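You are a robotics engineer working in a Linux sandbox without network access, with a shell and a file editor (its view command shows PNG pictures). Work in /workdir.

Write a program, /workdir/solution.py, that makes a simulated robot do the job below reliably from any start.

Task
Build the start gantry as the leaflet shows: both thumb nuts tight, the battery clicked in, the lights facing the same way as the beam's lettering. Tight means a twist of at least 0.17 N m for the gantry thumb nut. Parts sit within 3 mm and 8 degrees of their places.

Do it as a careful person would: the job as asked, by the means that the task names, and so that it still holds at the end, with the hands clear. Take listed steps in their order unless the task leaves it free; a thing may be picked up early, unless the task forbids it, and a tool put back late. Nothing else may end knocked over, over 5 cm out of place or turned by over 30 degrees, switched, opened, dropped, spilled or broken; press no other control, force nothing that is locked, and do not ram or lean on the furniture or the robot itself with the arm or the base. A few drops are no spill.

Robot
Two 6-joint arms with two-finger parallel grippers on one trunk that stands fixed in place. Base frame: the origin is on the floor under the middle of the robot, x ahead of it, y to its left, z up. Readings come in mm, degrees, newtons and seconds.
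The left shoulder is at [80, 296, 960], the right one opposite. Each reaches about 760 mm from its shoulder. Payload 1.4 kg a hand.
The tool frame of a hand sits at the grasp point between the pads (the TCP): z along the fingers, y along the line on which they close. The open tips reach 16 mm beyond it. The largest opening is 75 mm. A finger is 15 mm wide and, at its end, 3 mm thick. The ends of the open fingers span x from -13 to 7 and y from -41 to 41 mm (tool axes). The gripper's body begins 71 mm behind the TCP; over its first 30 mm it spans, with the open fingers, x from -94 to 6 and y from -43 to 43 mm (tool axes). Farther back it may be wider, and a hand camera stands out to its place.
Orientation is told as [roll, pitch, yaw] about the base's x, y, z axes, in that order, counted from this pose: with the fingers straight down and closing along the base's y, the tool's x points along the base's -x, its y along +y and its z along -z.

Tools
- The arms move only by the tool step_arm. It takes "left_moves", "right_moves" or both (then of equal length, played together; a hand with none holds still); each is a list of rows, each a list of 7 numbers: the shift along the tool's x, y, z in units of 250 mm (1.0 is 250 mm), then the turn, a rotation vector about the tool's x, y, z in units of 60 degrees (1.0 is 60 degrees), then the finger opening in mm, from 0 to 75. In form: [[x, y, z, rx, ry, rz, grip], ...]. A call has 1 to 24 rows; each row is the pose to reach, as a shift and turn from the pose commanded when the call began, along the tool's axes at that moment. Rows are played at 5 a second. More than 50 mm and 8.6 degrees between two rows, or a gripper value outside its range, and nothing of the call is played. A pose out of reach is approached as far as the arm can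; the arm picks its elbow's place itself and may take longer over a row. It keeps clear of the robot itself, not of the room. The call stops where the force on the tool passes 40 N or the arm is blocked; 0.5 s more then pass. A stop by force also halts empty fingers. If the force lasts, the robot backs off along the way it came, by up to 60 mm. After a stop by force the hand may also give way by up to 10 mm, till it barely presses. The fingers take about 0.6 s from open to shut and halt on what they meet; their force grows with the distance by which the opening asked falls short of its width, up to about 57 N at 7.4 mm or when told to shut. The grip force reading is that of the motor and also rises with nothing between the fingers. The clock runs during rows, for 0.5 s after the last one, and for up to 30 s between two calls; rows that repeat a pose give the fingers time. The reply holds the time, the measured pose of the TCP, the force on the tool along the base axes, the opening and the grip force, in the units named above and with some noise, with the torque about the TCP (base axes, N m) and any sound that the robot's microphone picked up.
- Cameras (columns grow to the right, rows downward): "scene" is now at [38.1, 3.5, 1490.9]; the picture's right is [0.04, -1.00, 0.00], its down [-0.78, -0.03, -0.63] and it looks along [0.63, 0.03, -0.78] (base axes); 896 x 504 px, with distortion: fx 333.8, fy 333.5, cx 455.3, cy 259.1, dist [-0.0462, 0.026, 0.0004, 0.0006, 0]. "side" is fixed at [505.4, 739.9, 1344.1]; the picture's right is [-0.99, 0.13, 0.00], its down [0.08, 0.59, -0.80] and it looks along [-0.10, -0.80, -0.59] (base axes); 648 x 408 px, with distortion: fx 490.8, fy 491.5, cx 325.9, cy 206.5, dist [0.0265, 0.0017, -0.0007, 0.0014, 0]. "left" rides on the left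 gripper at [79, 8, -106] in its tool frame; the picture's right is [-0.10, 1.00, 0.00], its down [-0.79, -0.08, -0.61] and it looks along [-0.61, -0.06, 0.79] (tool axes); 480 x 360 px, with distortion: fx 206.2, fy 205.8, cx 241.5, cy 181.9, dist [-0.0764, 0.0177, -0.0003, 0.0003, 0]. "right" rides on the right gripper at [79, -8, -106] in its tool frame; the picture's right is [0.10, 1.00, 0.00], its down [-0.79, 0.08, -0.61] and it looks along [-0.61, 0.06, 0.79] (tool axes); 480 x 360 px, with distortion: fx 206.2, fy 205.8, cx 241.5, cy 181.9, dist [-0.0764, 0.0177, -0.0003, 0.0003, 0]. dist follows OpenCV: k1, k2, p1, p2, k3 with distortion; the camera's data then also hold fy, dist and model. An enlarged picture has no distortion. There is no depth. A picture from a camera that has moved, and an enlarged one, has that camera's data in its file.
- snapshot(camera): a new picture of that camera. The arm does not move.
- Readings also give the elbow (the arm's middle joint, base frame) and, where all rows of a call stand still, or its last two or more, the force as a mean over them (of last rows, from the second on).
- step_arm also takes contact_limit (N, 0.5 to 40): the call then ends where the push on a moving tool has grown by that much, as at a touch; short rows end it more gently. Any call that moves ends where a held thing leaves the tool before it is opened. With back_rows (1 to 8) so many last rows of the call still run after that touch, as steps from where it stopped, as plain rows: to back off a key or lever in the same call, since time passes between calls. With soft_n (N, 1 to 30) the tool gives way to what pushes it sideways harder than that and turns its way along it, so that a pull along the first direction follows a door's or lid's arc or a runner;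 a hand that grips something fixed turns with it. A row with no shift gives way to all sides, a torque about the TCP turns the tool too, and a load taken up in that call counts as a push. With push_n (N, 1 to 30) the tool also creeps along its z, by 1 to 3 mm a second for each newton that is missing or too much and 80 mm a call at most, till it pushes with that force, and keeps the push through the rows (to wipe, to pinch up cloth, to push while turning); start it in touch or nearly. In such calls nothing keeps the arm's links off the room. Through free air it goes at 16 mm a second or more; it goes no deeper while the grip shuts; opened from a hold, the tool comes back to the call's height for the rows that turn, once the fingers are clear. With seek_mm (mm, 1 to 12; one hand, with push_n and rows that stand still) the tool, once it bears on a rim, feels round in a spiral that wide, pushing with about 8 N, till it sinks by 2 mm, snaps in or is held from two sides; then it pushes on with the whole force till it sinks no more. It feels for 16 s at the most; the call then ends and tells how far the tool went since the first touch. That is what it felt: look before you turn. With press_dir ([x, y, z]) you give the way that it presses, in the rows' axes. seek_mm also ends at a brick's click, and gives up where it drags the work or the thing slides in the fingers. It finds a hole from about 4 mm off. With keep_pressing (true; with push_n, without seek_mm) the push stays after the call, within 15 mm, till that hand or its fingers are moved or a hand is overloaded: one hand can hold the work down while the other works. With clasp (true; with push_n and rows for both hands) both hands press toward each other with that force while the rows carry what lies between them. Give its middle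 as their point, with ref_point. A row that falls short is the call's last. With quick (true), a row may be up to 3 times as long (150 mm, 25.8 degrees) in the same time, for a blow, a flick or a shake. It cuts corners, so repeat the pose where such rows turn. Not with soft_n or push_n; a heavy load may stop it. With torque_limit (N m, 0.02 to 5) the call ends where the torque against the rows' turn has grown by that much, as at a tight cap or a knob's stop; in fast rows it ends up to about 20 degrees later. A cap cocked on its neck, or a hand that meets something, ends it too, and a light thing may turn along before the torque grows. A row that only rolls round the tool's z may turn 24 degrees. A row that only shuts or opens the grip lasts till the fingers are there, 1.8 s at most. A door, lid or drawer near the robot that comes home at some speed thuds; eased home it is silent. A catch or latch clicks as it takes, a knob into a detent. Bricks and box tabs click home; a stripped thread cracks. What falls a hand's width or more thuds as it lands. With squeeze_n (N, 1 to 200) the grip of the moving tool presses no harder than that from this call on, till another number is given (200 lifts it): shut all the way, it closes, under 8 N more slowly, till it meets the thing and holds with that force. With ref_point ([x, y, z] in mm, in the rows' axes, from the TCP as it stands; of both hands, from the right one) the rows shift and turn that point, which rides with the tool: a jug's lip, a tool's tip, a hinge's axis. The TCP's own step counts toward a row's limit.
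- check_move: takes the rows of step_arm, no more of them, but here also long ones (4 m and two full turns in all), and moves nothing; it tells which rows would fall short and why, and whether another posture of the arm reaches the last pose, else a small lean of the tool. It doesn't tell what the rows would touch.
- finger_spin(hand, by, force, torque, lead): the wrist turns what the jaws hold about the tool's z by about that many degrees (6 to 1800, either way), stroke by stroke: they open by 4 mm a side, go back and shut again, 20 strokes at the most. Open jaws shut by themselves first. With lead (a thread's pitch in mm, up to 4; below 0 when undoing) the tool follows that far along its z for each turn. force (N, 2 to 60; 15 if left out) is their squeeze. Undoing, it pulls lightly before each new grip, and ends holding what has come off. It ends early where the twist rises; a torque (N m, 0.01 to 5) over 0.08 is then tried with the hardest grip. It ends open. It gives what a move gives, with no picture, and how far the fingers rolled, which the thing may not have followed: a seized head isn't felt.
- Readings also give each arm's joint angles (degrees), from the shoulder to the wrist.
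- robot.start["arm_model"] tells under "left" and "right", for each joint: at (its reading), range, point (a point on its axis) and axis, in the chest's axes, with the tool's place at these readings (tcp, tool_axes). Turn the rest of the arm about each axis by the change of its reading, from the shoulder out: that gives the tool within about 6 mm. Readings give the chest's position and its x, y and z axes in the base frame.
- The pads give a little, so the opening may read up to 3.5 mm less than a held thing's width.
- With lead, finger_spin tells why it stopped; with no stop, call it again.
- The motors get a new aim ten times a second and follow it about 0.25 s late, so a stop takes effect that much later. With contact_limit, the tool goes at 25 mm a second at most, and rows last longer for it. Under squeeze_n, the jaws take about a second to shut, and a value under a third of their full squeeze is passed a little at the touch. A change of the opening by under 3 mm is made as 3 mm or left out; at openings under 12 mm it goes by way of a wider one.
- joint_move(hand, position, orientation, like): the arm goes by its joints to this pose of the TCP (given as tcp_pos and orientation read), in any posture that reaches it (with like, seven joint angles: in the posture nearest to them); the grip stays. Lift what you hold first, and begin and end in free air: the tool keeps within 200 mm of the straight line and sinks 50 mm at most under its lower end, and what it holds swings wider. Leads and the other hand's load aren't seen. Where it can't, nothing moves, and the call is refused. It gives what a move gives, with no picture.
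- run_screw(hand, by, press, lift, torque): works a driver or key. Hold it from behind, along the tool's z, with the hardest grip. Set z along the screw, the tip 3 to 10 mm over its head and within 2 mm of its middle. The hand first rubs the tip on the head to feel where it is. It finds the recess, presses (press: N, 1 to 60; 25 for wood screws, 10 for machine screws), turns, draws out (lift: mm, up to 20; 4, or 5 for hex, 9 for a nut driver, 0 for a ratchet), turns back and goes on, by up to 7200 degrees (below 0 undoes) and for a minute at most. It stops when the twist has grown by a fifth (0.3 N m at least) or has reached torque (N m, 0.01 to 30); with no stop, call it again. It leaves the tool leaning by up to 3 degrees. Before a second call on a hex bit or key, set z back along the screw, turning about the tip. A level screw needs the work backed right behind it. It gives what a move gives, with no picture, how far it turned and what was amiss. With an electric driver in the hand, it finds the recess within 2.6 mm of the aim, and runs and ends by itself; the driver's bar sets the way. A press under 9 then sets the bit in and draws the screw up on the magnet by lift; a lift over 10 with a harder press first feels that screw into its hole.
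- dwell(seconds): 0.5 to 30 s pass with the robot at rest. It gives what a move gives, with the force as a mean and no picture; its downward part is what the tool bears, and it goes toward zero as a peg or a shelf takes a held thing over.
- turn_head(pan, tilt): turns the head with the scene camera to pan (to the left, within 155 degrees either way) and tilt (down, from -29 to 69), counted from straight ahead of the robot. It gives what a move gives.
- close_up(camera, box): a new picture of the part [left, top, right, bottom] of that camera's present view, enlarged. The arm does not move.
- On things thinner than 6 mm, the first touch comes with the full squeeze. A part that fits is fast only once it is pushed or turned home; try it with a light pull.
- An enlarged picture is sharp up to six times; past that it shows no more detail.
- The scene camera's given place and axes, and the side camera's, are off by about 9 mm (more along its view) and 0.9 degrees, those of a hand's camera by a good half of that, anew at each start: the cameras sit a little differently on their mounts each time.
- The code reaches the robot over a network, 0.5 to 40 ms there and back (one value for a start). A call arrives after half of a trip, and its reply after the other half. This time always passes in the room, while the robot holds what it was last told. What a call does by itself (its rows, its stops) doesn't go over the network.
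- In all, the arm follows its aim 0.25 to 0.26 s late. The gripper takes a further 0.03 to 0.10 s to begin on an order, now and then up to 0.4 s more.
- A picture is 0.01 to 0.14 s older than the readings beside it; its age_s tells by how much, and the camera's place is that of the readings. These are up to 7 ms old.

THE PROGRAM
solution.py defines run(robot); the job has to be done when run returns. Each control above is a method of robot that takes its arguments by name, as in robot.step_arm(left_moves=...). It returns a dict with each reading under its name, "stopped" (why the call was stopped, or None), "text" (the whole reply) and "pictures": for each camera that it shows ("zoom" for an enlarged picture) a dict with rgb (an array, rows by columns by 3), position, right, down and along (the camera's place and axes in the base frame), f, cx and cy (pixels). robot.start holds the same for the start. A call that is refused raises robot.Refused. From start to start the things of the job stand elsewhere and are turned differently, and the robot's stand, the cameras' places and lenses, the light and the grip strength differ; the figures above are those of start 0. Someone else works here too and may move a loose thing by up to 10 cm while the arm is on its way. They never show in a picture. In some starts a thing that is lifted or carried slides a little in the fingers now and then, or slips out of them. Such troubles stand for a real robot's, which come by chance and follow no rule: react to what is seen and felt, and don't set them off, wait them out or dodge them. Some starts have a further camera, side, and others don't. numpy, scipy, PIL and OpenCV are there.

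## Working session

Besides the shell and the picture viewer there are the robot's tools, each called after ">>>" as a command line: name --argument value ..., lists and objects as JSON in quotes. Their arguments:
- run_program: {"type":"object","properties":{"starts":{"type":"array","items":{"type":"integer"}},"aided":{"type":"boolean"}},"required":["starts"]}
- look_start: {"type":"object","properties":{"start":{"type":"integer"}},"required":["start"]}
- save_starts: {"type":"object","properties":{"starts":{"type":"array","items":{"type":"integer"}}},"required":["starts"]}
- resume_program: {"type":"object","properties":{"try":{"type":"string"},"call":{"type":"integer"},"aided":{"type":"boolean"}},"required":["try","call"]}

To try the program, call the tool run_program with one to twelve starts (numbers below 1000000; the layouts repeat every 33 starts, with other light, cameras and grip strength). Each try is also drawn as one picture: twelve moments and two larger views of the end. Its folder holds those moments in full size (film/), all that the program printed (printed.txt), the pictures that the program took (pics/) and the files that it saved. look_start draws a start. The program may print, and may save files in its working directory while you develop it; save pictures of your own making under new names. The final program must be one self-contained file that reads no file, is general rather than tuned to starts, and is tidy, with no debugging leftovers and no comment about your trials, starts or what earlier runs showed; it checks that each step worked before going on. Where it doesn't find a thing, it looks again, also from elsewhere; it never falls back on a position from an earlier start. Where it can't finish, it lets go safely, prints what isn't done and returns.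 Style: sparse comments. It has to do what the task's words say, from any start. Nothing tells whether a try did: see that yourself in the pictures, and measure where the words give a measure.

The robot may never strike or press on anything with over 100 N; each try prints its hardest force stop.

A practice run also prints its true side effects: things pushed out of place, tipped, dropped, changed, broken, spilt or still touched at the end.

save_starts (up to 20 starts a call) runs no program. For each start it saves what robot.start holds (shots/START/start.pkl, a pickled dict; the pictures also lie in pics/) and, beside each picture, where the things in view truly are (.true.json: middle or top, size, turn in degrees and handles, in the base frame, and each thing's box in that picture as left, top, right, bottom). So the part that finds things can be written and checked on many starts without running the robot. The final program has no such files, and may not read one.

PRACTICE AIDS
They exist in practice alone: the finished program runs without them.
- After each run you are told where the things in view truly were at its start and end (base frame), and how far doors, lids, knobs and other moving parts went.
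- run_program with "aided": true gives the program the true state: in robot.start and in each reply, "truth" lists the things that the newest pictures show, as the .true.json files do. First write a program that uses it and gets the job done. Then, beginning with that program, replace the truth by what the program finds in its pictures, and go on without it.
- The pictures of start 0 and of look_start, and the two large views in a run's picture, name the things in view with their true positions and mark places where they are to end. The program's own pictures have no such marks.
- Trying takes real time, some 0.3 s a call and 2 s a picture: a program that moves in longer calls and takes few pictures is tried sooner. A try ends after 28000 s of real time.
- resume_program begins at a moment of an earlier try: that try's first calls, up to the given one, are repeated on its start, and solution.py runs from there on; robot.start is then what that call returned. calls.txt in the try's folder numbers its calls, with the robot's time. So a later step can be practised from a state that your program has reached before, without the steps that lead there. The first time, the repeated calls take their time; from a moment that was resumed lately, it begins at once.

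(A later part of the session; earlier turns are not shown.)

```bash
cd /workdir && cat src/e_arm.py
```

```text
# ---------------------------------------------------------------- moving the arms

# By joint, backward and forward: how far it trails its command, and the least one-row pulse that moves it.
TRAIL = np.array([[0.35, 1.3, 1.25, 0.95, 0.9, 0.9], [0.35, 1.3, 0.8, 0.9, 0.9, 0.9]]) * RAD
PULSE = np.array([[1.2, 2.05, 1.9, 1.0, 1.25, 1.15], [1.2, 1.55, 1.5, 1.0, 1.25, 1.15]]) * RAD
PULSE_GAIN = np.array([0.2, 0.57, 0.63, 0.29, 0.36, 0.33])
PULSE_NOISE = np.array([0.12, 0.06, 0.07, 0.04, 0.04, 0.04]) * RAD
STIFFNESS = np.array([80, 80, 80, 10, 10, 10.0])
JOINTS = np.arange(6)
CHOICES = np.array(list(itertools.product((0, 1), repeat=6))[1:], bool)


class Trouble(Exception):
    """A step went wrong."""


class Changed(Trouble):
    """Things are not as they were planned for."""


class Stopped(Trouble):
    """The robot ended a move early."""


def play(orders, **options):
    """Plays commanded joint angles, one a row, on one arm or on both; each comes with the way in which it ends."""
    poses = {arm: [arm.aim] for arm in orders}
    for row in zip(*(fk(arm.hand, np.array(commands)) for arm, (commands, _) in orders.items())):
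        gaps = [gap(T, poses[arm][-1]) for arm, T in zip(orders, row)]
        n = max(math.ceil(max(np.linalg.norm(d[:3]) / 48, np.linalg.norm(d[3:]) / (8.3 * RAD), 1)) for d in gaps)
        for arm, d in zip(orders, gaps):
            poses[arm] += [nudged(poses[arm][-1], d * (k + 1) / n) for k in range(n)]
    count = len(poses[arm])
    for first in range(1, count, 24):
        for arm in orders:
            steps = inv(arm.aim) @ np.array(poses[arm][first:first + 24])
            options[arm.hand + '_moves'] = np.array([[*(T[:3, 3] / 250), *(rotvec(T) / (60 * RAD)), arm.grip]
                                                     for T in steps]).tolist()
        try:
            reply = arm.robot.step_arm(**options)
        except arm.robot.Refused as refusal:
            raise Trouble(f'a move was refused: {refusal}') from None
        for arm, (_, way) in orders.items():
            arm.aim = poses[arm][first:first + 24][-1]
            arm.take(reply, way if first + 24 >= count and not reply['stopped'] else None)
        if reply['stopped']:
            for arm in orders:
                arm.regain()
            raise Stopped(reply['stopped'])


class Arm:
    """Moves one arm in its true joint angles, allowing for friction."""

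    def __init__(self, robot, belief, hand):
        self.robot, self.belief, self.hand = robot, belief, hand
        self.aim = read_pose(robot.start, hand)
        self.grip = min(75.0, robot.start[hand + '_width'])
        self.trail, self.pulse, self.heard = TRAIL.copy(), PULSE.copy(), ''
        self.take(robot.start)

    def take(self, reply, last_way=None):
        self.reply, self.width = reply, reply[self.hand + '_width']
        self.heard += str(reply.get('heard', ''))
        self.belief.moved(self.hand, read_joints(reply, self.hand), last_way)

    @property
    def q(self):
        return self.belief.joints(self.hand)

    @property
    def read(self):
        return self.belief.read[self.hand]

    @property
    def pose(self):
        return self.belief.pose(self.hand)

    def solve(self, T):
        return ik(self.hand, inv(self.belief.local['robot']) @ T)

    def send(self, commands, last_way=None, **options):
        play({self: (commands, last_way)}, **options)

    def regain(self):
        """Sets the commanded pose to the measured one."""
        position, orientation = (list(self.reply[self.hand + key]) for key in ('_tcp_pos', '_orientation'))
        self.aim = read_pose(self.reply, self.hand)
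        try:
            self.take(self.robot.joint_move(hand=self.hand, position=position, orientation=orientation))
        except self.robot.Refused:
            pass

    def fingers(self, width, **options):
        rows = 2 + round(abs(width - self.width) / 30)
        self.grip = float(width)
        self.send([self.read] * rows, **options)

    def commands(self, path, force=0.0):
        """Commands that lead the joints through these angles, and then let the push go; also the last way taken.

        On the way the tool bears up, or below 0 down, with that force."""
        commands, here, way = [], self.q, np.zeros(6)
        for q in path:
            way = np.where(way * (q - here) > 0, way + q - here, q - here)
            sense = np.clip(way / (0.25 * RAD), -1, 1)
            wanted = q - self.belief.misreading(self.hand, q, sense)
            if force:
                wanted += jacobian(self.hand, q)[2] * force / 1000 / STIFFNESS
            commands.append(wanted + sense * self.trail[(sense > 0).astype(int), JOINTS])
            here = q
        return commands + commands[-1:] * 2 + [wanted], way

    def follow(self, corners, speed=45.0, **options):
        """Goes through these joint angles at about `speed` mm a row."""
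        path = [self.q]
        for q in corners:
            d = gap(fk(self.hand, q), fk(self.hand, path[-1]))
            n = max(np.linalg.norm(d[:3]), 6 * np.linalg.norm(d[3:]) / RAD, 5 * abs(q - path[-1]).max() / RAD, 1) / speed
            path += list(np.linspace(path[-1], q, math.ceil(n) + 1)[1:])
        commands, way = self.commands(path[1:])
        self.send(commands, way, **options)
        late = np.clip((commands[-1] - self.read) * np.sign(way), -0.5 * RAD, 0.5 * RAD)
        self.trail[(way > 0).astype(int), JOINTS] += 0.15 * late * (abs(way) > 3 * RAD)
        self.trail = np.clip(self.trail, 0.4 * TRAIL, 1.8 * TRAIL)

    def path(self, poses):
        path = self.solve(np.array(poses))
        if room(path).min() < -3:
            raise Trouble(f"a pose is out of the {self.hand} arm's reach")
        return path

    def line(self, *poses, speed=15.0, **options):
        """Takes the tool straight from pose to pose."""
        steps = [self.pose]
        for T in poses:
            start, d = steps[-1], gap(T, steps[-1])
            n = math.ceil(max(np.linalg.norm(d[:3]), 3 * np.linalg.norm(d[3:]) / RAD, 1) / speed)
            steps += [nudged(start, d * (k + 1) / n) for k in range(n)]
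        self.follow(self.path(steps[1:]), **options)

    def settle(self, T, point=(0, 0, 0), across=0.8, up=1.2, tilt=1.5, yaw=1.5, tries=6, way=EZ):
        """Edges up to a pose by short pulses, which move the joints by less than they would slip.

        The tolerances hold at a point of the tool, and `up` along that way. Returns whether it was there already."""
        scale = np.diag(1 / np.array([across, across, up, tilt * RAD, tilt * RAD, yaw * RAD]))
        scale[:2, 2] = -way[:2] / way[2] / across
        for k in range(tries):
            miss = scale @ np.r_[apply(T, point) - apply(self.pose, point), gap(T, self.pose)[3:]]
            if abs(miss).max() < 1:
                return k == 0
            J = scale @ jacobian(self.hand, self.q, apply(self.pose, point))
            effect, plans = np.linalg.norm(J, axis=0), []
            for used in CHOICES:
                step = np.zeros(6)
                A = J[:, used]
                step[used] = np.linalg.solve(A.T @ A + np.diag((0.2 * effect[used]) ** 2), A.T @ miss)
                noise = effect * (PULSE_NOISE + 0.2 * abs(step)) * used
                plans.append((((J @ step - miss) ** 2).sum() + (noise ** 2).sum(), step))
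            step = min(plans, key=lambda plan: plan[0])[1]
            if abs(step).max() > 1.2 * RAD:
                self.line(T)
            else:
                self.tap(step)
        return False

    def tap(self, step):
        start, forward = self.read, (step > 0).astype(int)
        while True:
            push = np.sign(step) * (self.pulse[forward, JOINTS] + abs(step) / PULSE_GAIN)
            d = gap(fk(self.hand, start + push), self.aim)
            if abs(step).max() < 0.05 * RAD or (np.linalg.norm(d[:3]) < 46 and np.linalg.norm(d[3:]) < 8 * RAD):
                break
            step = step * 0.85
        self.send([start + push, start + step])
        short = np.clip((abs(step) - (self.read - start) * np.sign(step)) / PULSE_GAIN, -0.6 * RAD, 0.6 * RAD)
        self.pulse[forward, JOINTS] += 0.45 * short * (step != 0)
        self.pulse = np.clip(self.pulse, 0.5 * PULSE, 2 * PULSE)

    def arc(self, point):
        """The way along which the shoulder alone moves a point of the tool, for each millimetre of height."""
        way = jacobian(self.hand, self.q, apply(self.pose, point))[:3, 1]
        return way / way[2]

    def sink(self, depth, point=(0, 0, 0)):
        """Lowers a point of the tool softly, by the shoulder alone. Returns how far it sank."""
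        before = apply(self.pose, point)
        step = np.zeros(6)
        step[1] = -depth / jacobian(self.hand, self.q, before)[2, 1]
        lead = np.sign(step) * self.trail[int(depth > 0)]
        self.send([self.read + lead + step * k for k in (0.3, 0.65, 1, 1)])
        return before[2] - apply(self.pose, point)[2]

    def strain(self, force, point=(0, 0, 0), torque=(0, 0, 0)):
        """How far the commands must lead the joints for a point of the tool to push so, in N and N m."""
        J = jacobian(self.hand, self.q, apply(self.pose, point))
        return J.T @ np.r_[np.asarray(force) / 1000, torque] / STIFFNESS

    def press(self, force, point=(0, 0, 0)):
        start, lead = self.read, self.strain(-force * EZ, point)
        self.send([start + lead * k for k in (0.3, 0.6, 1, 1)])

    def twist(self, torque, force):
        """Turns the tool clockwise with that torque beyond the wrist's friction. Returns how far it gave, in degrees."""
        start, before = self.read, self.pose
        angle = torque / STIFFNESS[5] + self.trail[1, 5]
        lead = self.solve(nudged(before, np.r_[0, 0, 0, 0, 0, -angle])) - self.q + self.strain(-force * EZ)
        self.send([start + lead] * 3)
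        return -gap(self.pose, before)[5] / RAD

    def relax(self):
        self.send([self.read] * 2)

    def wiggle(self, point, radius, force):
        """Rubs a point of the tool round a widening circle, with a light push down."""
        J = jacobian(self.hand, self.q, apply(self.pose, point))[:2, 3:5]
        start, push = self.read, self.strain(-force * EZ, point)
        push[1] = max(push[1], self.pulse[1, 1] + 0.3 * RAD)
        rows = []
        for a in np.linspace(0, 6 * math.pi, 19):
            step = np.zeros(6)
            reach = self.trail[1, 3:5] + radius * (0.4 + 0.1 * a / math.pi) / np.maximum(np.linalg.norm(J, axis=0), 120)
            step[3:] = np.r_[reach * (math.cos(a), math.sin(a)), 2 * RAD * math.sin(1.5 * a)]
            rows.append(start + push + step)
        self.send(rows + [start + push] * 2)
```

```bash
cd /workdir && cat src/h_job.py
```

```text
# ---------------------------------------------------------------- handling

PARKED = {hand: np.array([22 * side, -25, 30, 70, 0, 0]) * RAD for hand, side in SIDE.items()}
GAZE = np.array([-math.sin(25 * RAD), 0, math.cos(25 * RAD)])
SCENERY = ('leaflet', 'rack')
FIRM = 200


def backed_off(T, distance):
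    return T @ tf((0, 0, -distance))


class Hands:
    """Finds, picks up, carries and puts down the things."""

    def __init__(self, robot):
        self.robot, self.belief, self.things = robot, Belief(), all_things()
        self.arms = {hand: Arm(robot, self.belief, hand) for hand in SIDE}
        self.eyes = Eyes(robot, self.belief, self.arms, self.things)
        self.grasps = {name: Grasps(thing) for name, thing in self.things.items() if thing.pinches}
        self.balls = {name: shape_balls(thing.shape, tf()) for name, thing in self.things.items()}

    def pose(self, name):
        return self.belief.pose(name)

    def held(self, hand):
        return next((name for name in self.eyes.known if self.belief.parent[name] == hand), None)

    def loose(self):
        return [name for name in self.eyes.known if name in self.grasps and self.belief.parent[name] is None]

    def layout(self, *without):
        return [(name, self.pose(name)) for name in self.eyes.known
                if name not in without and self.belief.parent[name] not in SIDE]

    def world(self, hand, *without):
        return World(self.eyes, hand, self.layout(*without))

    def worlds(self, layout):
        return {hand: World(self.eyes, hand, layout, PARKED[OTHER[hand]]) for hand in SIDE}

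    def elbow_room(self, name, poses, layout, edges=True):
        """How far a thing would keep from the others and from the table's edges, at each of these poses."""
        balls = self.balls[name]
        P = balls[:, :3] @ poses[:, :3, :3].swapaxes(1, 2) + poses[:, None, :3, 3]
        x, y, _ = np.moveaxis(apply(inv(self.pose('table')), P), -1, 0)
        spare = np.min([-x - 20, x + TABLE_DEPTH, y - 20, TABLE_WIDTH - y - 20], axis=0) + (0 if edges else 1e3)
        for other, T in layout:
            for B, half in self.things[other].shape.blocks:
                spare = np.minimum(spare, block_distance(P, T @ B, half))
        return (spare - balls[:, 3]).min(1)

    def rests(self, name, layout):
        """Free poses in which to put a thing down, tilt by tilt, with what each costs."""
        thing = self.things[name]
        grid = lifted(list(itertools.product(range(240, 561, 20), range(-440, 441, 20))), 0)
        remote = np.hypot(grid[:, 0] - 380, np.maximum(abs(grid[:, 1]) - 60, 0) / 2)
        for (R, period), tippy in zip(thing.rests, thing.tippy):
            poses, costs = [], []
            for yaw in range(0, period, 30) if tippy < np.inf else ():
                options = np.tile(resting(thing.shape, rz(yaw * RAD) @ R, (0, 0)), (len(grid), 1, 1))
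                options[:, :3, 3] += grid
                if not yaw or np.ptp((thing.shape.corners @ R.T)[:, :2], axis=0).max() > 42:
                    spare = self.elbow_room(name, options, layout)
                merit = np.where(spare > 20, np.minimum(spare, 80) - 0.4 * remote, -np.inf)
                for _ in range(12):
                    if merit.max() > -np.inf:
                        k = merit.argmax()
                        poses.append(options[k])
                        costs.append(tippy + 10 / spare[k])
                        merit[np.linalg.norm(grid - grid[k], axis=1) < 75] = -np.inf
            if poses:
                yield np.array(poses), costs

    def travel(self, hand, q, width=None):
        arm, name = self.arms[hand], self.held(hand)
        load = shape_balls(self.things[name].shape, self.belief.local[name]) if name else np.zeros((0, 4))
        path = self.world(hand).route(arm.q, q, max(arm.width, width or 0), load)
        if width:
            arm.grip = float(width)
        arm.follow(path, 36 if name else 45)

    def park(self, hand):
        if abs(self.arms[hand].q - PARKED[hand]).max() > 8 * RAD:
            self.travel(hand, PARKED[hand])

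    def look(self, hand, name, least=0.6):
        camera = hand + ' camera'
        view = self.eyes.picture(camera, self.eyes.corners(name), 6 + 3 * self.eyes.spread(camera, name))
        return self.eyes.measure([view], name, least)

    def viewpoints(self, hand, point, distance, margin, steep=(0.6, 1)):
        """Postures from which the hand's camera sees a point, the easiest first; `steep` bounds the sine of its dip."""
        arm, world = self.arms[hand], self.world(hand)
        poses = np.array([tf(point, rz(way * RAD) @ ry(lean * RAD) @ rz(roll * RAD) @ OVER)
                          for way in range(0, 360, 20) for lean in (10, 30, 50, 70) for roll in range(0, 360, 30)])
        poses = poses @ tf(-MOUNT - distance * GAZE)
        q = arm.solve(poses)
        cameras = (poses @ tf(MOUNT))[:, :3, 3]
        dip = (cameras[:, 2] - point[2]) / distance
        good = (room(q) > 6) & (dip > steep[0]) & (dip <= steep[1])
        good[good] = world.clearance(q[good], arm.width, enough=margin + 1) > margin if good.any() else []
        for name, T in self.layout():
            good[good] = ~self.things[name].shape.hides(apply(inv(T), cameras[good]), apply(inv(T), point + (0, 0, 25)))
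        return sorted(q[good], key=lambda q: abs(q - arm.q) @ JOINT_ARMS + 2000 / room(q))

    def missing(self):
        return [name for name in self.things if name not in self.eyes.known]

    def review(self, view):
        """Searches a picture for the things that have left their places, and for all that are missing."""
        moved = [name for name in self.loose() + ['base'] * (view.camera == SCENE)
                 if name in self.eyes.known and self.eyes.gone(view, name)]
        self.note(f'{moved} seem gone in {view.camera}') if moved else 0  #D
        for name in moved + self.missing():
            if view.camera == SCENE or name in self.grasps:
                self.eyes.find(view, name)

    def survey(self):
        self.review(self.eyes.overview())

    def search(self, wanted):
        """Looks for missing things: with the head's camera, and then with the hands' from place to place."""
        for hand in SIDE:
            self.park(hand)
        self.survey()
        places = [np.array([x, y, TABLE]) for y in (130, 380, -130, -380) for x in (540, 330)]
        while places and set(wanted) & set(self.missing()):
            last = [self.pose(name)[:3, 3] for name in wanted if name in self.missing() and name in self.belief.local]
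            point = places.pop(int(cdist(places, last).min(1).argmin()) if last else 0)
            hand = 'left' if point[1] > 0 else 'right'
            self.park(OTHER[hand])
            for q in self.viewpoints(hand, point, 320, 45)[:1]:
                self.travel(hand, q, 60)
                self.look(hand, 'base', 0.68)
                self.review(self.eyes.picture(hand + ' camera'))

    def calibrate(self, hand):
        """Learns where the hand's camera sits and how the joints misread, from three views of the base that agree."""
        arm, taken, agreeing, before = self.arms[hand], [], 0, self.belief.copy()
        self.park(OTHER[hand])
        for along in (40, 0, 80) * 3:
            point = self.pose('base')[:3, 3] + (0, along * SIDE[hand], 10)
            options = self.viewpoints(hand, point, 290, 25 if agreeing else 45, (0.7, 1))[:40]
            if not options:
                continue
            self.travel(hand, max(options, key=lambda q: min([abs(q - t)[2:].sum() for t in taken], default=0)), 60)
            taken.append(arm.q)
            self.eyes.check_fingers(hand)
            if self.look(hand, 'base', least=0.73):
                agreeing += 1
            if agreeing and self.eyes.surprised:
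                self.note('calibration starts afresh')  #D
                self.belief.restore(before)
                agreeing = 0
            if agreeing == 3:
                return
        if not agreeing:
            raise Trouble(f'the {hand} camera did not make out the base')

    def recognise(self, hand, name):
        """Makes sure of how a loose thing lies, from close by. Returns whether it lies about as believed."""
        thing, camera, before = self.things[name], hand + ' camera', self.pose(name)
        span = 6 + 2.5 * self.eyes.spread(camera, name)
        view = self.eyes.picture(camera, self.eyes.corners(name), span + 10)
        seen = self.eyes.identify(view, name, apply(before, thing.spine.mean(0)), span, before)
        seen = seen._replace(pose=seen.pose @ nearest_twin(thing, seen.pose, before))
        good = seen.backed > 0.62 and seen.coloured > 0.1
        if good and np.linalg.norm(gap(seen.pose, before)[3:]) > 25 * RAD:
            self.eyes.lay(camera, name, seen)
            return False
        found = self.eyes.measure([view], name, start=seen.pose if good else None)
        if found is False:
            self.eyes.known.remove(name)
            if not self.eyes.find(self.eyes.picture(camera), name):
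                self.eyes.phantoms.append((name, apply(before, thing.shape.centre)))
        return found is not False

    def approach(self, hand, name, G, width):
        """Brings the open fingers round a thing, looking at it on the way."""
        arm, world, tool = self.arms[hand], self.world(hand), self.pose(name) @ G
        hovers = arm.solve(np.array([raised(backed_off(tool, back), up) for back, up in ((85, 10), (40, 45), (60, 0), (40, 0))]))
        self.travel(hand, next((q for q in hovers if room(q) > 2 and world.clearance(q[None], width)[0] > 8), hovers[-1]), width)
        if name in self.loose() and not self.recognise(hand, name):
            raise Changed(f'the {name} does not lie as expected')
        self.review(self.eyes.picture(hand + ' camera'))
        if name not in self.loose():
            self.look(hand, 'base')
        for back in (24, 0):
            tool = self.pose(name) @ G
            if name not in self.eyes.known or np.isinf(self.world(hand, name).cost(tool[None], width, 10, slack=1)[0]):
                raise Changed(f'the {name} is not free to be taken so')
            arm.line(*([backed_off(tool, 40), backed_off(tool, back)] if back else [raised(tool, 1.5)]))
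            if self.look(hand, name, 0.55) is False:
                raise Trouble(f'the {name} is no longer there')
            if back:
                arm.settle(backed_off(self.pose(name) @ G, back), across=2.5, up=3, tilt=3, yaw=3, tries=2)
        arm.settle(self.pose(name) @ G, across=1.2, up=1.0, tilt=2.5, yaw=3, tries=4)

    def shut(self, hand, name, width, squeeze=FIRM):
        arm = self.arms[hand]
        arm.fingers(0, squeeze_n=squeeze)
        if abs(arm.width - width) > 1.5 or arm.reply[hand + '_finger_force'] < min(0.7 * squeeze, 30):
            arm.fingers(0)
        self.note(f'width {arm.width} of {width} force {arm.reply[hand + "_finger_force"]}') if squeeze == FIRM else 0  #D
        if not width - 4.5 < arm.width < width + 2.5:
            arm.fingers(width + OPENING)
            self.belief.loosen(name, variance((4, 4, 0), (0, 0, 5)))
            raise Trouble(f'the fingers did not shut on the {name}')

    def pick(self, name, move):
        hand, grasps, belief = move.hand, self.grasps[name], self.belief
        arm, G, width = self.arms[hand], grasps.poses[move.grasp], grasps.widths[move.grasp]
        belief.relabel(name, move.twin)
        self.park(OTHER[hand])
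        self.approach(hand, name, G, width + OPENING)
        self.shut(hand, name, width)
        belief.hand_over(name, hand)
        belief.loosen(name, variance((0.7, 3, 0.7), (3, 1.5, 4)), G[:3, 3])
        square = np.cross(belief.local[name][:3, :3] @ G[:3, 1], EY)
        centre = apply(belief.local[name], G[:3, 3])
        squared = tf(centre * (1, 0, 1), turn(square)) @ tf(-centre) @ belief.local[name]
        M = lever(centre - squared[:3, 3])
        belief.observe(hand, name, squared, M.T @ np.linalg.inv(variance((1e3, 0.3, 1e3), (0.6, 1e3, 0.6))) @ M)

    def check_hold(self, hand, name):
        """Measures the thing in the fingers, where it may have slid."""
        arm, about = self.arms[hand], inv(self.belief.local[name])[:3, 3]
        for shift, angle, least in ((0.5, 1, 0.62), (5, 12, 0.52)):
            self.belief.loosen(name, variance((shift, 0.05, shift), (0.1, angle, 0.1)), about)
            if arm.width > 8 and self.look(hand, name, least) is not False:
                return
        if arm.width < 8:
            self.belief.hand_over(name, None)
            self.eyes.known.remove(name)
        raise Trouble(f'the {name} has slipped')

    def withdraw(self, hand):
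        """Backs the open hand out along its fingers, or upward where that is freer."""
        arm, world = self.arms[hand], self.world(hand)
        options = []
        for back, up in ((40, 0), (30, 20), (25, 0), (0, 35), (0, 20), (12, 0)):
            q = arm.solve(np.array([raised(backed_off(arm.pose, back * k), up * k) for k in (0.3, 0.6, 1)]))
            if room(q).min() > -1:
                options.append((min(world.clearance(q, arm.width).min(), 3) - 0.1 * len(options), back, up))
        if options:
            _, back, up = max(options)
            arm.line(raised(backed_off(arm.pose, back), up), speed=12)

    def release(self, hand, name, parent):
        arm, width = self.arms[hand], self.arms[hand].width
        arm.fingers(width + 5)
        self.belief.hand_over(name, parent)
        arm.fingers(width + OPENING)
        self.withdraw(hand)

    def fitness(self, hand, name, poses, rise=30):
        """What it costs to bring the held thing to each of these poses, and to let go of it there."""
        tools = poses @ inv(self.belief.local[name])
        world = World(self.eyes, hand, self.layout(), PARKED[OTHER[hand]])
        return world.cost(tools, self.arms[hand].width + OPENING, rise, slack=2.5)

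    def put_down(self, name, hand, T=None):
        """Puts the held thing down in that pose, or where it can."""
        arm, thing = self.arms[hand], self.things[name]
        options = [(T @ thing.twins, [0] * len(thing.twins))] if T is not None else []
        for poses, extra in itertools.chain(options, [(None, None)]):
            if poses is None:
                poses, extra = (np.concatenate(a) for a in zip(*self.rests(name, self.layout())))
            costs = self.fitness(hand, name, poses) + extra
            if np.isfinite(costs.min()):
                T = poses[costs.argmin()]
                break
        else:
            raise Trouble(f'no place was found to put the {name} down')

        def tool(height):
            return raised(T, height) @ inv(self.belief.local[name])

        self.travel(hand, arm.path([tool(28)])[0])
        self.check_hold(hand, name)
        self.look(hand, 'base', 0.68)
        self.review(self.eyes.picture(hand + ' camera'))
        if self.elbow_room(name, T[None], self.layout(), False)[0] < 5 or np.isinf(self.fitness(hand, name, T[None])[0]):
            raise Changed(f'the place for the {name} is no longer free')
        arm.line(tool(7), speed=8)
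        arm.settle(tool(6), across=5, up=2.5, tilt=1.5, yaw=6, tries=3)
        point = apply(self.belief.local[name], thing.shape.centre)
        for _ in range(3):
            height = self.eyes.corners(name)[:, 2].min() - TABLE
            if arm.sink(np.clip(height + 4, 8, 12), point) < 3 or self.eyes.corners(name)[:, 2].min() - TABLE < -2:
                break
        arm.relax()
        self.note(f'put down at height {self.eyes.corners(name)[:, 2].min() - TABLE:.1f} off {gap(self.pose(name), T) / SC}')  #D
        self.release(hand, name, None)
        self.eyes.lay_as_is(name)
        self.recognise(hand, name)

    def recover(self):
        """Gets both hands clear after a mishap; what is still held stays in the hand."""
        for hand, arm in self.arms.items():
            name = self.held(hand)
            arm.relax()
            if name and arm.width < 8:
                self.belief.hand_over(name, None)
                self.eyes.known.remove(name)
            if not self.held(hand):
                if arm.grip == 0:
                    arm.fingers(arm.width + OPENING)
                if self.world(hand).clearance(arm.q[None], arm.width)[0] < 10:
                    self.withdraw(hand)
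        self.belief.loosen('base', variance((3, 3, 0), (0, 0, 1)))

    def note(self, text):  #D
        print(f'{self.robot.t:5.0f} {text}')  #D
```

```bash
cd /workdir && cat src/f_eyes.py
```

```text
# ---------------------------------------------------------------- the things

UPRIGHT, OVER = np.eye(3), rx(math.pi)
FACE_UP, FACE_DOWN, LEFT_DOWN, RIGHT_DOWN = (r(a * RAD) for r, a in ((rx, -90), (rx, 90), (ry, -90), (ry, 90)))
ANY_FACE = [(R, 360) for R in (UPRIGHT, FACE_UP, FACE_DOWN, LEFT_DOWN, RIGHT_DOWN, OVER)]


def spins(n):
    return np.array([tf(R=rz(2 * math.pi * k / n)) for k in range(n)])


class Thing:
    """A shape with what is needed to find it and to handle it.

    Its colour shows along a spine of some girth. `rests` pairs each tilt in which it can lie with the turn that
    repeats it, `tippy` is the cost of putting it down so, and `twins` are the turns that leave it looking the same.
    A pinch is an axis, two corners 1 mm inside the block that the fingers take, and the points to take it at.
    """

    def __init__(self, shape, colour, spine, girth, rests, pinches=(), twins=spins(1), tippy=(0,) * 6):
        self.shape, self.colour, self.girth, self.rests = shape, colour, girth, rests
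        self.pinches, self.twins, self.tippy = pinches, twins, tippy
        self.spine = np.atleast_2d(np.array(spine, float))


def nearest_twin(thing, T, wanted):
    """The symmetry by which a pose comes nearest to another."""
    return max(thing.twins, key=lambda S: np.trace(wanted[:3, :3].T @ T[:3, :3] @ S[:3, :3]))


def all_things():
    def along(a, b, n=8):
        return np.linspace(a, b, n)

    never = np.inf
    things = {
        'leaflet': Thing(leaflet_shape(), WHITE, along((-210, 0, 0), (210, 0, 0)), 10, [(rz(-110 * RAD), 40)]),
        'base': Thing(base_shape(), CHEQUER, along((-90, 0, 5), (90, 0, 5)), 18, [(UPRIGHT, 180)], twins=spins(2)),
        'beam': Thing(beam_shape(), BLUE, along((-130, 0, 10), (130, 0, 10)), 12, ANY_FACE[:3] + ANY_FACE[5:],
                      [(axis, (-50, -12, 1), (50, 12, 15), [(x, 0, 8)]) for axis, x in ((1, -2), (2, -13))],
                      tippy=(0, 0, 0, never)),
        'rack': Thing(rack_shape(), SHADE, along((-78, 0, 16), (78, 0, 16), 4), 5, [(rz(60 * RAD), 60)], twins=spins(2)),
        'battery': Thing(battery_shape(), DARK, (0, 0, 23), 12, ANY_FACE[1:] + ANY_FACE[:1],
                         [(axis, (-12, -7.5, 1), (12, 7.5, 45), [(0, 0, 24), (0, 0, 36)]) for axis in (0, 1)],
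                         tippy=(0, never, 0.5, 0.5, never, 0.2)),
        'flag': Thing(flag_shape(), WHITE, (0, 0, 22), 8, ANY_FACE[:4],
                      [(axis, (-8, -8, 13), (8, 8, 33), [(0, 0, 25)]) for axis in (0, 1)], tippy=(2, 0, 0, never))}
    for name, colour in (('red', RED), ('yellow', YELLOW), ('green', GREEN)):
        things[name + ' light'] = Thing(light_shape(colour), colour, (0, 0, 26), 11, ANY_FACE,
                                        [(0, (-11, -9, 13), (11, 9, 39), [(0, 0, 29)]),
                                         (1, (-9, -12, 17), (9, 9, 37), [(0, -1.5, 29)])], tippy=(1, 0, 0.3, 0, 0, 0))
    for number in '12':
        things['tower ' + number] = Thing(
            tower_shape(), GREY, along((0, 0, 10), (0, 0, 110)), 11, [(UPRIGHT, 90), (LEFT_DOWN, 180)],
            [(1, (-12, -11, 0), (12, 11, 120), [(0, 0, 108), (0, 0, 92), (0, 0, 70)])],
            np.vstack([spins(4), spins(4) @ tf((0, 0, TOWER), OVER)]), (0, never))
    for number in '12':
        things['nut ' + number] = Thing(nut_shape(), ORANGE, (0, 0, 8), 10, [(UPRIGHT, 1), (FACE_UP, 180)],
                                        [(1, (-5, -11.6, 0), (5, 11.6, 12), [(0, 0, 7.6)])], spins(24), (0, never))
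    return things


# ---------------------------------------------------------------- looking

MOUNT = np.array([79.5, 7.75, -106.35])
SCENE = 'scene camera'
hand_model = functools.lru_cache(8)(lambda halves: hand_shape(halves / 2))


class Eyes:
    """Takes pictures, and brings the belief in line with what they show."""

    def __init__(self, robot, belief, arms, things):
        self.robot, self.belief, self.arms, self.things = robot, belief, arms, things
        self.known, self.phantoms, self.wood, self.surprised = [], [], (195, 158, 104), False
        self.lenses = {name + ' camera': picture for name, picture in robot.start['pictures'].items()}
        for hand in SIDE:
            M = inv(read_pose(robot.start, hand)) @ camera_pose(self.lenses[hand + ' camera'])
            belief.put(hand + ' camera', hand, tf(MOUNT * (1, SIDE[hand], 1), M[:3, :3]), variance((4.5, 3, 5.5), 0.45))

    def face_table(self):
        self.robot.turn_head(pan=0, tilt=56)
        picture = self.robot.snapshot(camera='scene')['pictures']['scene']
        self.belief.put(SCENE, 'robot', camera_pose(picture), variance(8, 0.8))

    def shape(self, name):
        return hand_model(round(2 * self.arms[name].width)) if name in SIDE else self.things[name].shape

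    def corners(self, name):
        return apply(self.belief.pose(name), self.shape(name).corners)

    def picture(self, camera, points=None, margin=0.0):
        """An enlarged picture that holds these points and `margin` mm round them; without points, the whole view."""
        lens, C = self.lenses[camera], self.belief.pose(camera)
        size = np.array(lens['rgb'].shape[1::-1])
        low, high = np.zeros(2), size
        if points is not None:
            c = apply(inv(C), np.atleast_2d(points))
            depth = np.maximum(c[:, 2:], 20)
            xy = c[:, :2] / depth
            r2 = np.minimum((xy ** 2).sum(1, keepdims=True), 2.5)
            k1, k2 = lens.get('dist', (0, 0))[:2]
            uv = xy * (1 + k1 * r2 + k2 * r2 ** 2) * lens['f'] + (lens['cx'], lens['cy'])
            pad = margin * lens['f'] / depth
            low, high = np.clip((uv - pad).min(0), 0, size), np.clip((uv + pad).max(0), 0, size)
        half = size / 2 * np.clip(((high - low) / size).max(), 1 / 6, 1)
        middle = np.clip((low + high) / 2, half, size - half)
        box = [int(v) for v in np.r_[middle - half, middle + half]]
        view = View(self.robot.close_up(camera=camera.split()[0], box=box)['pictures']['zoom'], C, self.wood)
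        view.camera, self.wood = camera, view.wood
        return view

    def blockers(self, view, name, centre, reach):
        """What may stand between the camera and a ball."""
        eye, found = view.pose[:3, 3], []
        way, distance = unit(centre - eye), np.linalg.norm(centre - eye)
        for other in self.known + list(SIDE):
            if other == name:
                continue
            parts = [(self.shape(other), self.belief.pose(other))]
            if other in SIDE and not view.camera.startswith(other):
                parts.append((Balls(other, self.arms[other].q, self.arms[other].width), tf()))
            for shape, T in parts:
                d = apply(T, shape.centre) - eye
                t = np.clip(d @ way, 0, distance)
                if np.linalg.norm(d - t * way) < shape.reach + reach * t / distance:
                    found.append((shape, T))
        return found

    def spread(self, camera, name):
        """By how many millimetres the thing's outline may be off across the view."""
        T, shape = self.belief.pose(name), self.shape(name)
        cov, eye = self.belief.doubt(camera, name), self.belief.pose(camera)[:3, 3]
        worst = 0.0
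        for p in apply(T, shape.centre + 0.5 * np.diag(np.ptp(shape.corners, axis=0))) if name not in SIDE else [T[:3, 3]]:
            way = unit(p - eye)
            A = (np.eye(3) - np.outer(way, way)) @ lever(p - T[:3, 3])[:3]
            worst = max(worst, np.linalg.eigvalsh(A @ cov @ A.T)[-1])
        return math.sqrt(worst)

    def measure(self, views, name, least=0.6, start=None):
        """Fits a known thing in the pictures: True if it is there, False if it isn't, None if it is out of sight."""
        camera, shape, T = views[0].camera, self.shape(name), self.belief.pose(name)
        for view in views:
            view.pose = self.belief.pose(camera)
        blockers = self.blockers(views[0], name, apply(T, shape.centre), shape.reach + 20)
        if probes(views[0], shape, T, blockers, 3)[1].clip(0).sum() < 60:
            return None
        best = track(views, shape, T, self.belief.doubt(camera, name), self.spread(camera, name), blockers, start)
        if best.length < 25:
            return None
        self.trace(views, name, best, blockers)  #D
        if best.backed < least or best.coloured < -0.35:
            return False
        self.accept(camera, name, best)
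        return True

    def gone(self, view, name):
        """Whether a picture shows the thing's place, without the thing."""
        shape, T = self.shape(name), self.belief.pose(name)
        view.pose, centre = self.belief.pose(view.camera), apply(T, shape.centre)
        blockers = self.blockers(view, name, centre, shape.reach + 10)
        uv, area, _ = probes(view, shape, T)
        distance = np.linalg.norm(centre - view.pose[:3, 3])
        if not view.holds(uv, 8).all() or distance > 2.2 * view.f or centre[2] > view.pose[2, 3] - 0.4 * distance:
            return False
        T = slide(view, shape, T, 3 + 3 * self.spread(view.camera, name), blockers)
        (score,), seen = match(view, shape, T, blockers=blockers)
        return seen > 0.7 * area.clip(0).sum() and score < -0.15 * seen

    def accept(self, camera, name, seen):
        C = self.belief.pose(camera)
        noise = np.linalg.inv(seen.information + np.linalg.inv(variance(1e3, 1e3))) + variance(0.1, 0.06)
        off = gap(seen.pose, self.belief.pose(name))
        surprise = off @ np.linalg.solve(self.belief.doubt(camera, name) + noise, off)
        self.surprised = surprise > 25
        if self.surprised:
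            noise = noise + self.belief.excuse(camera, name, off)
        self.belief.observe(camera, name, inv(C) @ seen.pose, np.linalg.inv(axes(C).T @ noise @ axes(C)))

    def check_fingers(self, hand):
        view = self.picture(hand + ' camera', [apply(self.belief.pose(hand), (0, y, z))
                                               for y in (-40, 40) for z in (-40, 16)], 10)
        return self.measure([view], hand)

    def overview(self):
        return self.picture(SCENE, [(x, y, TABLE) for x in (170, 850) for y in (-620, 560)])

    def find_table(self, view):
        """Finds the table by its far edge and right end, and the leaflet by the notch that it makes in that edge."""
        grid = np.stack(np.meshgrid(np.arange(200, 1000, 4.0), np.arange(-800, 600, 4.0)), -1)
        uv = view.project(lifted(grid.reshape(-1, 2), TABLE))[0].reshape(grid.shape)
        wood = cv2.morphologyEx((sample(view.colour(WOOD), uv) * view.holds(uv) > 0.5).astype(np.uint8),
                                cv2.MORPH_OPEN, np.ones((5, 5)))
        labels = cv2.connectedComponents(wood)[1]
        top = labels == np.bincount(labels[labels > 0], minlength=2)[1:].argmax() + 1
        if top.sum() < 4000:
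            raise Trouble('the table was not seen')
        edge = np.array([row[on][-1] for row, on in zip(grid, top) if on.any()])
        R = max((rz(a * RAD)[:2, :2] for a in np.arange(-15, 15.1, 0.5)),
                key=lambda R: np.exp(-abs(edge @ R[:, 0] - np.percentile(edge @ R[:, 0], 88)) / 5).sum())
        corner = R @ (np.percentile(edge @ R[:, 0], 88), np.percentile(grid[top] @ R[:, 1], 0.3))
        T = tf(np.r_[corner, TABLE], rz(heading(R)))
        seen = fit([view], table_shape(), T, np.linalg.inv(variance((15, 15, 4), (0.4, 0.4, 2))), (), 16)
        self.trace([view], 'table', seen, ())  #D
        self.belief.put('table', None, T, variance((40, 40, 0.1), (0.01, 0.01, 10)))
        self.accept(SCENE, 'table', seen._replace(information=np.linalg.inv(variance((4, 4, 8), (2, 2, 0.5)))))
        depth, along = ((edge - corner) @ R).T
        notch = (depth < -70) & (depth > -300) & (along > 60) & (along < TABLE_WIDTH - 60)
        if notch.sum() > 40:
            self.find(view, 'leaflet', [np.r_[np.median(edge[notch], axis=0), TABLE]])

    def on_table(self, points, margin):
        x, y, _ = apply(inv(self.belief.pose('table')), points).T
        return (x < -margin) & (x > margin - TABLE_DEPTH) & (y > margin) & (y < TABLE_WIDTH - margin)

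    def suspects(self, view, name, count):
        """The spots on the table where a picture shows the thing's colour, and no known thing accounts for it."""
        thing, free = self.things[name], np.ones(view.size[::-1], np.float32)
        for other in self.known:
            for block, half in self.shape(other).blocks if other != name else ():
                uv, depth = view.project(apply(self.belief.pose(other) @ block, (half + 1.5) * CUBE))
                if depth.min() > 20:
                    cv2.fillConvexPoly(free, cv2.convexHull(uv.astype(np.int32)), 0.4 * (other[:-1] == name[:-1]))
        heat = view.colour(thing.colour) * free
        heat = view.blurred(heat, 0.6 * thing.girth) - 1.5 * view.blurred(heat, 2.2 * thing.girth)
        heat *= np.minimum(4 * view.blurred(view.colour(WOOD), 3 * thing.girth), 1)
        for hand, arm in self.arms.items():
            P, radii = arm_balls(hand, arm.q, arm.width)
            radii = radii + 3 + 2 * math.sqrt(np.trace(self.belief.doubt(view.camera, hand)[:3, :3]) / 3)
            for (u, v), depth, radius in zip(*view.project(P), radii):
                if depth > 2 * radius + 20:
                    cv2.circle(heat, (int(u), int(v)), int(radius * view.f / depth), 0, -1)
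        step = min(8, thing.girth)
        grid = lifted(np.stack(np.meshgrid(np.arange(150, 900, step), np.arange(-650, 620, step)), -1).reshape(-1, 2), 0)
        grid = grid[self.on_table(grid, 0)]
        reach = np.linalg.norm(thing.spine[-1] - thing.spine[0]) / 2
        best, spots = np.zeros(len(grid)), grid.copy()
        for R, period in thing.rests[:2 if thing.colour == GREY else 1]:
            level = reach > 0 and abs((R @ unit(thing.spine[-1] - thing.spine[0]))[2]) < 0.5
            span = min(period, 180) * RAD
            for yaw in np.linspace(0, span, math.ceil(span * reach / thing.girth * 1.5) if level else 1, endpoint=False):
                spine = apply(resting(thing.shape, rz(yaw) @ R, (0, 0)), thing.spine)
                uv = view.project((grid[:, None] + spine).reshape(-1, 3))[0].reshape(len(grid), -1, 2)
                score = np.sqrt((sample(heat, uv.swapaxes(0, 1)).T * view.holds(uv)).clip(0)).mean(1) ** 2
                spots[score > best] = grid[score > best] + spine.mean(0)
                best = np.maximum(best, score)
        for other in self.known:
            if other != name and other[:-1] == name[:-1]:
                best[np.linalg.norm((spots - self.corners(other).mean(0))[:, :2], axis=1) < 24] = 0
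        for other, point in self.phantoms:
            if other[:-1] == name[:-1] and view.camera == SCENE:
                best[np.linalg.norm((spots - point)[:, :2], axis=1) < 20] *= 0.1
        found = []
        while len(found) < count and best.max() > 0.03:
            found.append(spots[best.argmax()].copy())
            best[np.linalg.norm((spots - found[-1])[:, :2], axis=1) < 30 + 0.4 * reach] = 0
        return found

    def identify(self, view, name, point, span, believed=None):
        """The best fit of a thing that rests on the table near a point; its usual and its believed pose count more."""
        thing = self.things[name]
        blockers = self.blockers(view, name, point, thing.shape.reach + span)
        starts = guesses(view, thing.shape, thing.rests, thing.spine.mean(0), point, span, blockers, min(8, 2 * len(thing.rests)))
        tried = [self.examine(view, name, T, span, blockers) for T in starts + [believed] * (believed is not None)]

        def merit(f):
            usual = f.pose[2, :3] @ thing.rests[0][0][2] > 0.9
            return f.score + (usual + (believed is not None and f is tried[-1])) * (4 + 0.05 * f.length)

        best = max(tried, key=merit)
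        self.trace([view], name, best, blockers, tried)  #D
        return best

    def examine(self, view, name, T, span, blockers):
        shape = self.shape(name)
        T = slide(view, shape, T, span / 5, blockers, level=True)
        prior = np.linalg.inv(variance((10, 10, 5), (1.5, 1.5, 12)))
        return fit([view], shape, T, prior, blockers, 1.5 + shape.reach / 60)

    def find(self, view, name, points=None):
        """Searches a picture for a thing that rests on the table, and looks closer at what may be it."""
        thing, found = self.things[name], []
        view.pose = self.belief.pose(view.camera)
        span = 12 + 0.2 * thing.shape.reach
        for point in points or self.suspects(view, name, 4):
            close = self.picture(view.camera, point, span + (1.1 if len(thing.spine) > 1 else 1.5) * thing.shape.reach)
            found.append(self.identify(close, name, point, span))
            if found[-1].backed > 0.7 and found[-1].coloured > 0.3 and found[-1].length > 60:
                break
        found = [f for f in found if f.backed > D('minb', 0.55) and f.coloured > 0 and f.length > 40]
        if found:
            seen = max(found, key=lambda f: f.score)
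            if name in self.belief.local:
                seen = seen._replace(pose=seen.pose @ nearest_twin(thing, seen.pose, self.belief.pose(name)))
            self.lay(view.camera, name, seen)
        return bool(found)

    def lay(self, camera, name, seen):
        """Starts afresh with a thing that was seen resting on the table."""
        self.belief.put(name, None, seen.pose, np.zeros((6, 6)))
        self.lay_as_is(name, 40, 30)
        self.accept(camera, name, seen)
        if name not in self.known:
            self.known.append(name)

    def lay_as_is(self, name, shift=3, yaw=5):
        shape, T = self.shape(name), self.belief.pose(name)
        R = max((R for R, _ in self.things[name].rests), key=lambda R: max(R[2] @ (T @ S)[2, :3] for S in self.things[name].twins))
        T = T @ max(self.things[name].twins[::-1], key=lambda S: round(R[2] @ (T @ S)[2, :3], 3) + 1e-4 * np.trace(S))
        self.belief.put(name, None, resting(shape, rz(heading(T[:3, :3] @ R.T)) @ R, apply(T, shape.centre)), np.zeros((6, 6)))
        lying = R[2, 2] < 0.9
        self.belief.loosen(name, variance((shift, shift, 0.3 + 0.3 * lying), (0.2 + lying, 0.2 + lying, yaw)), shape.centre)

    def trace(self, *a): pass  #D
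```

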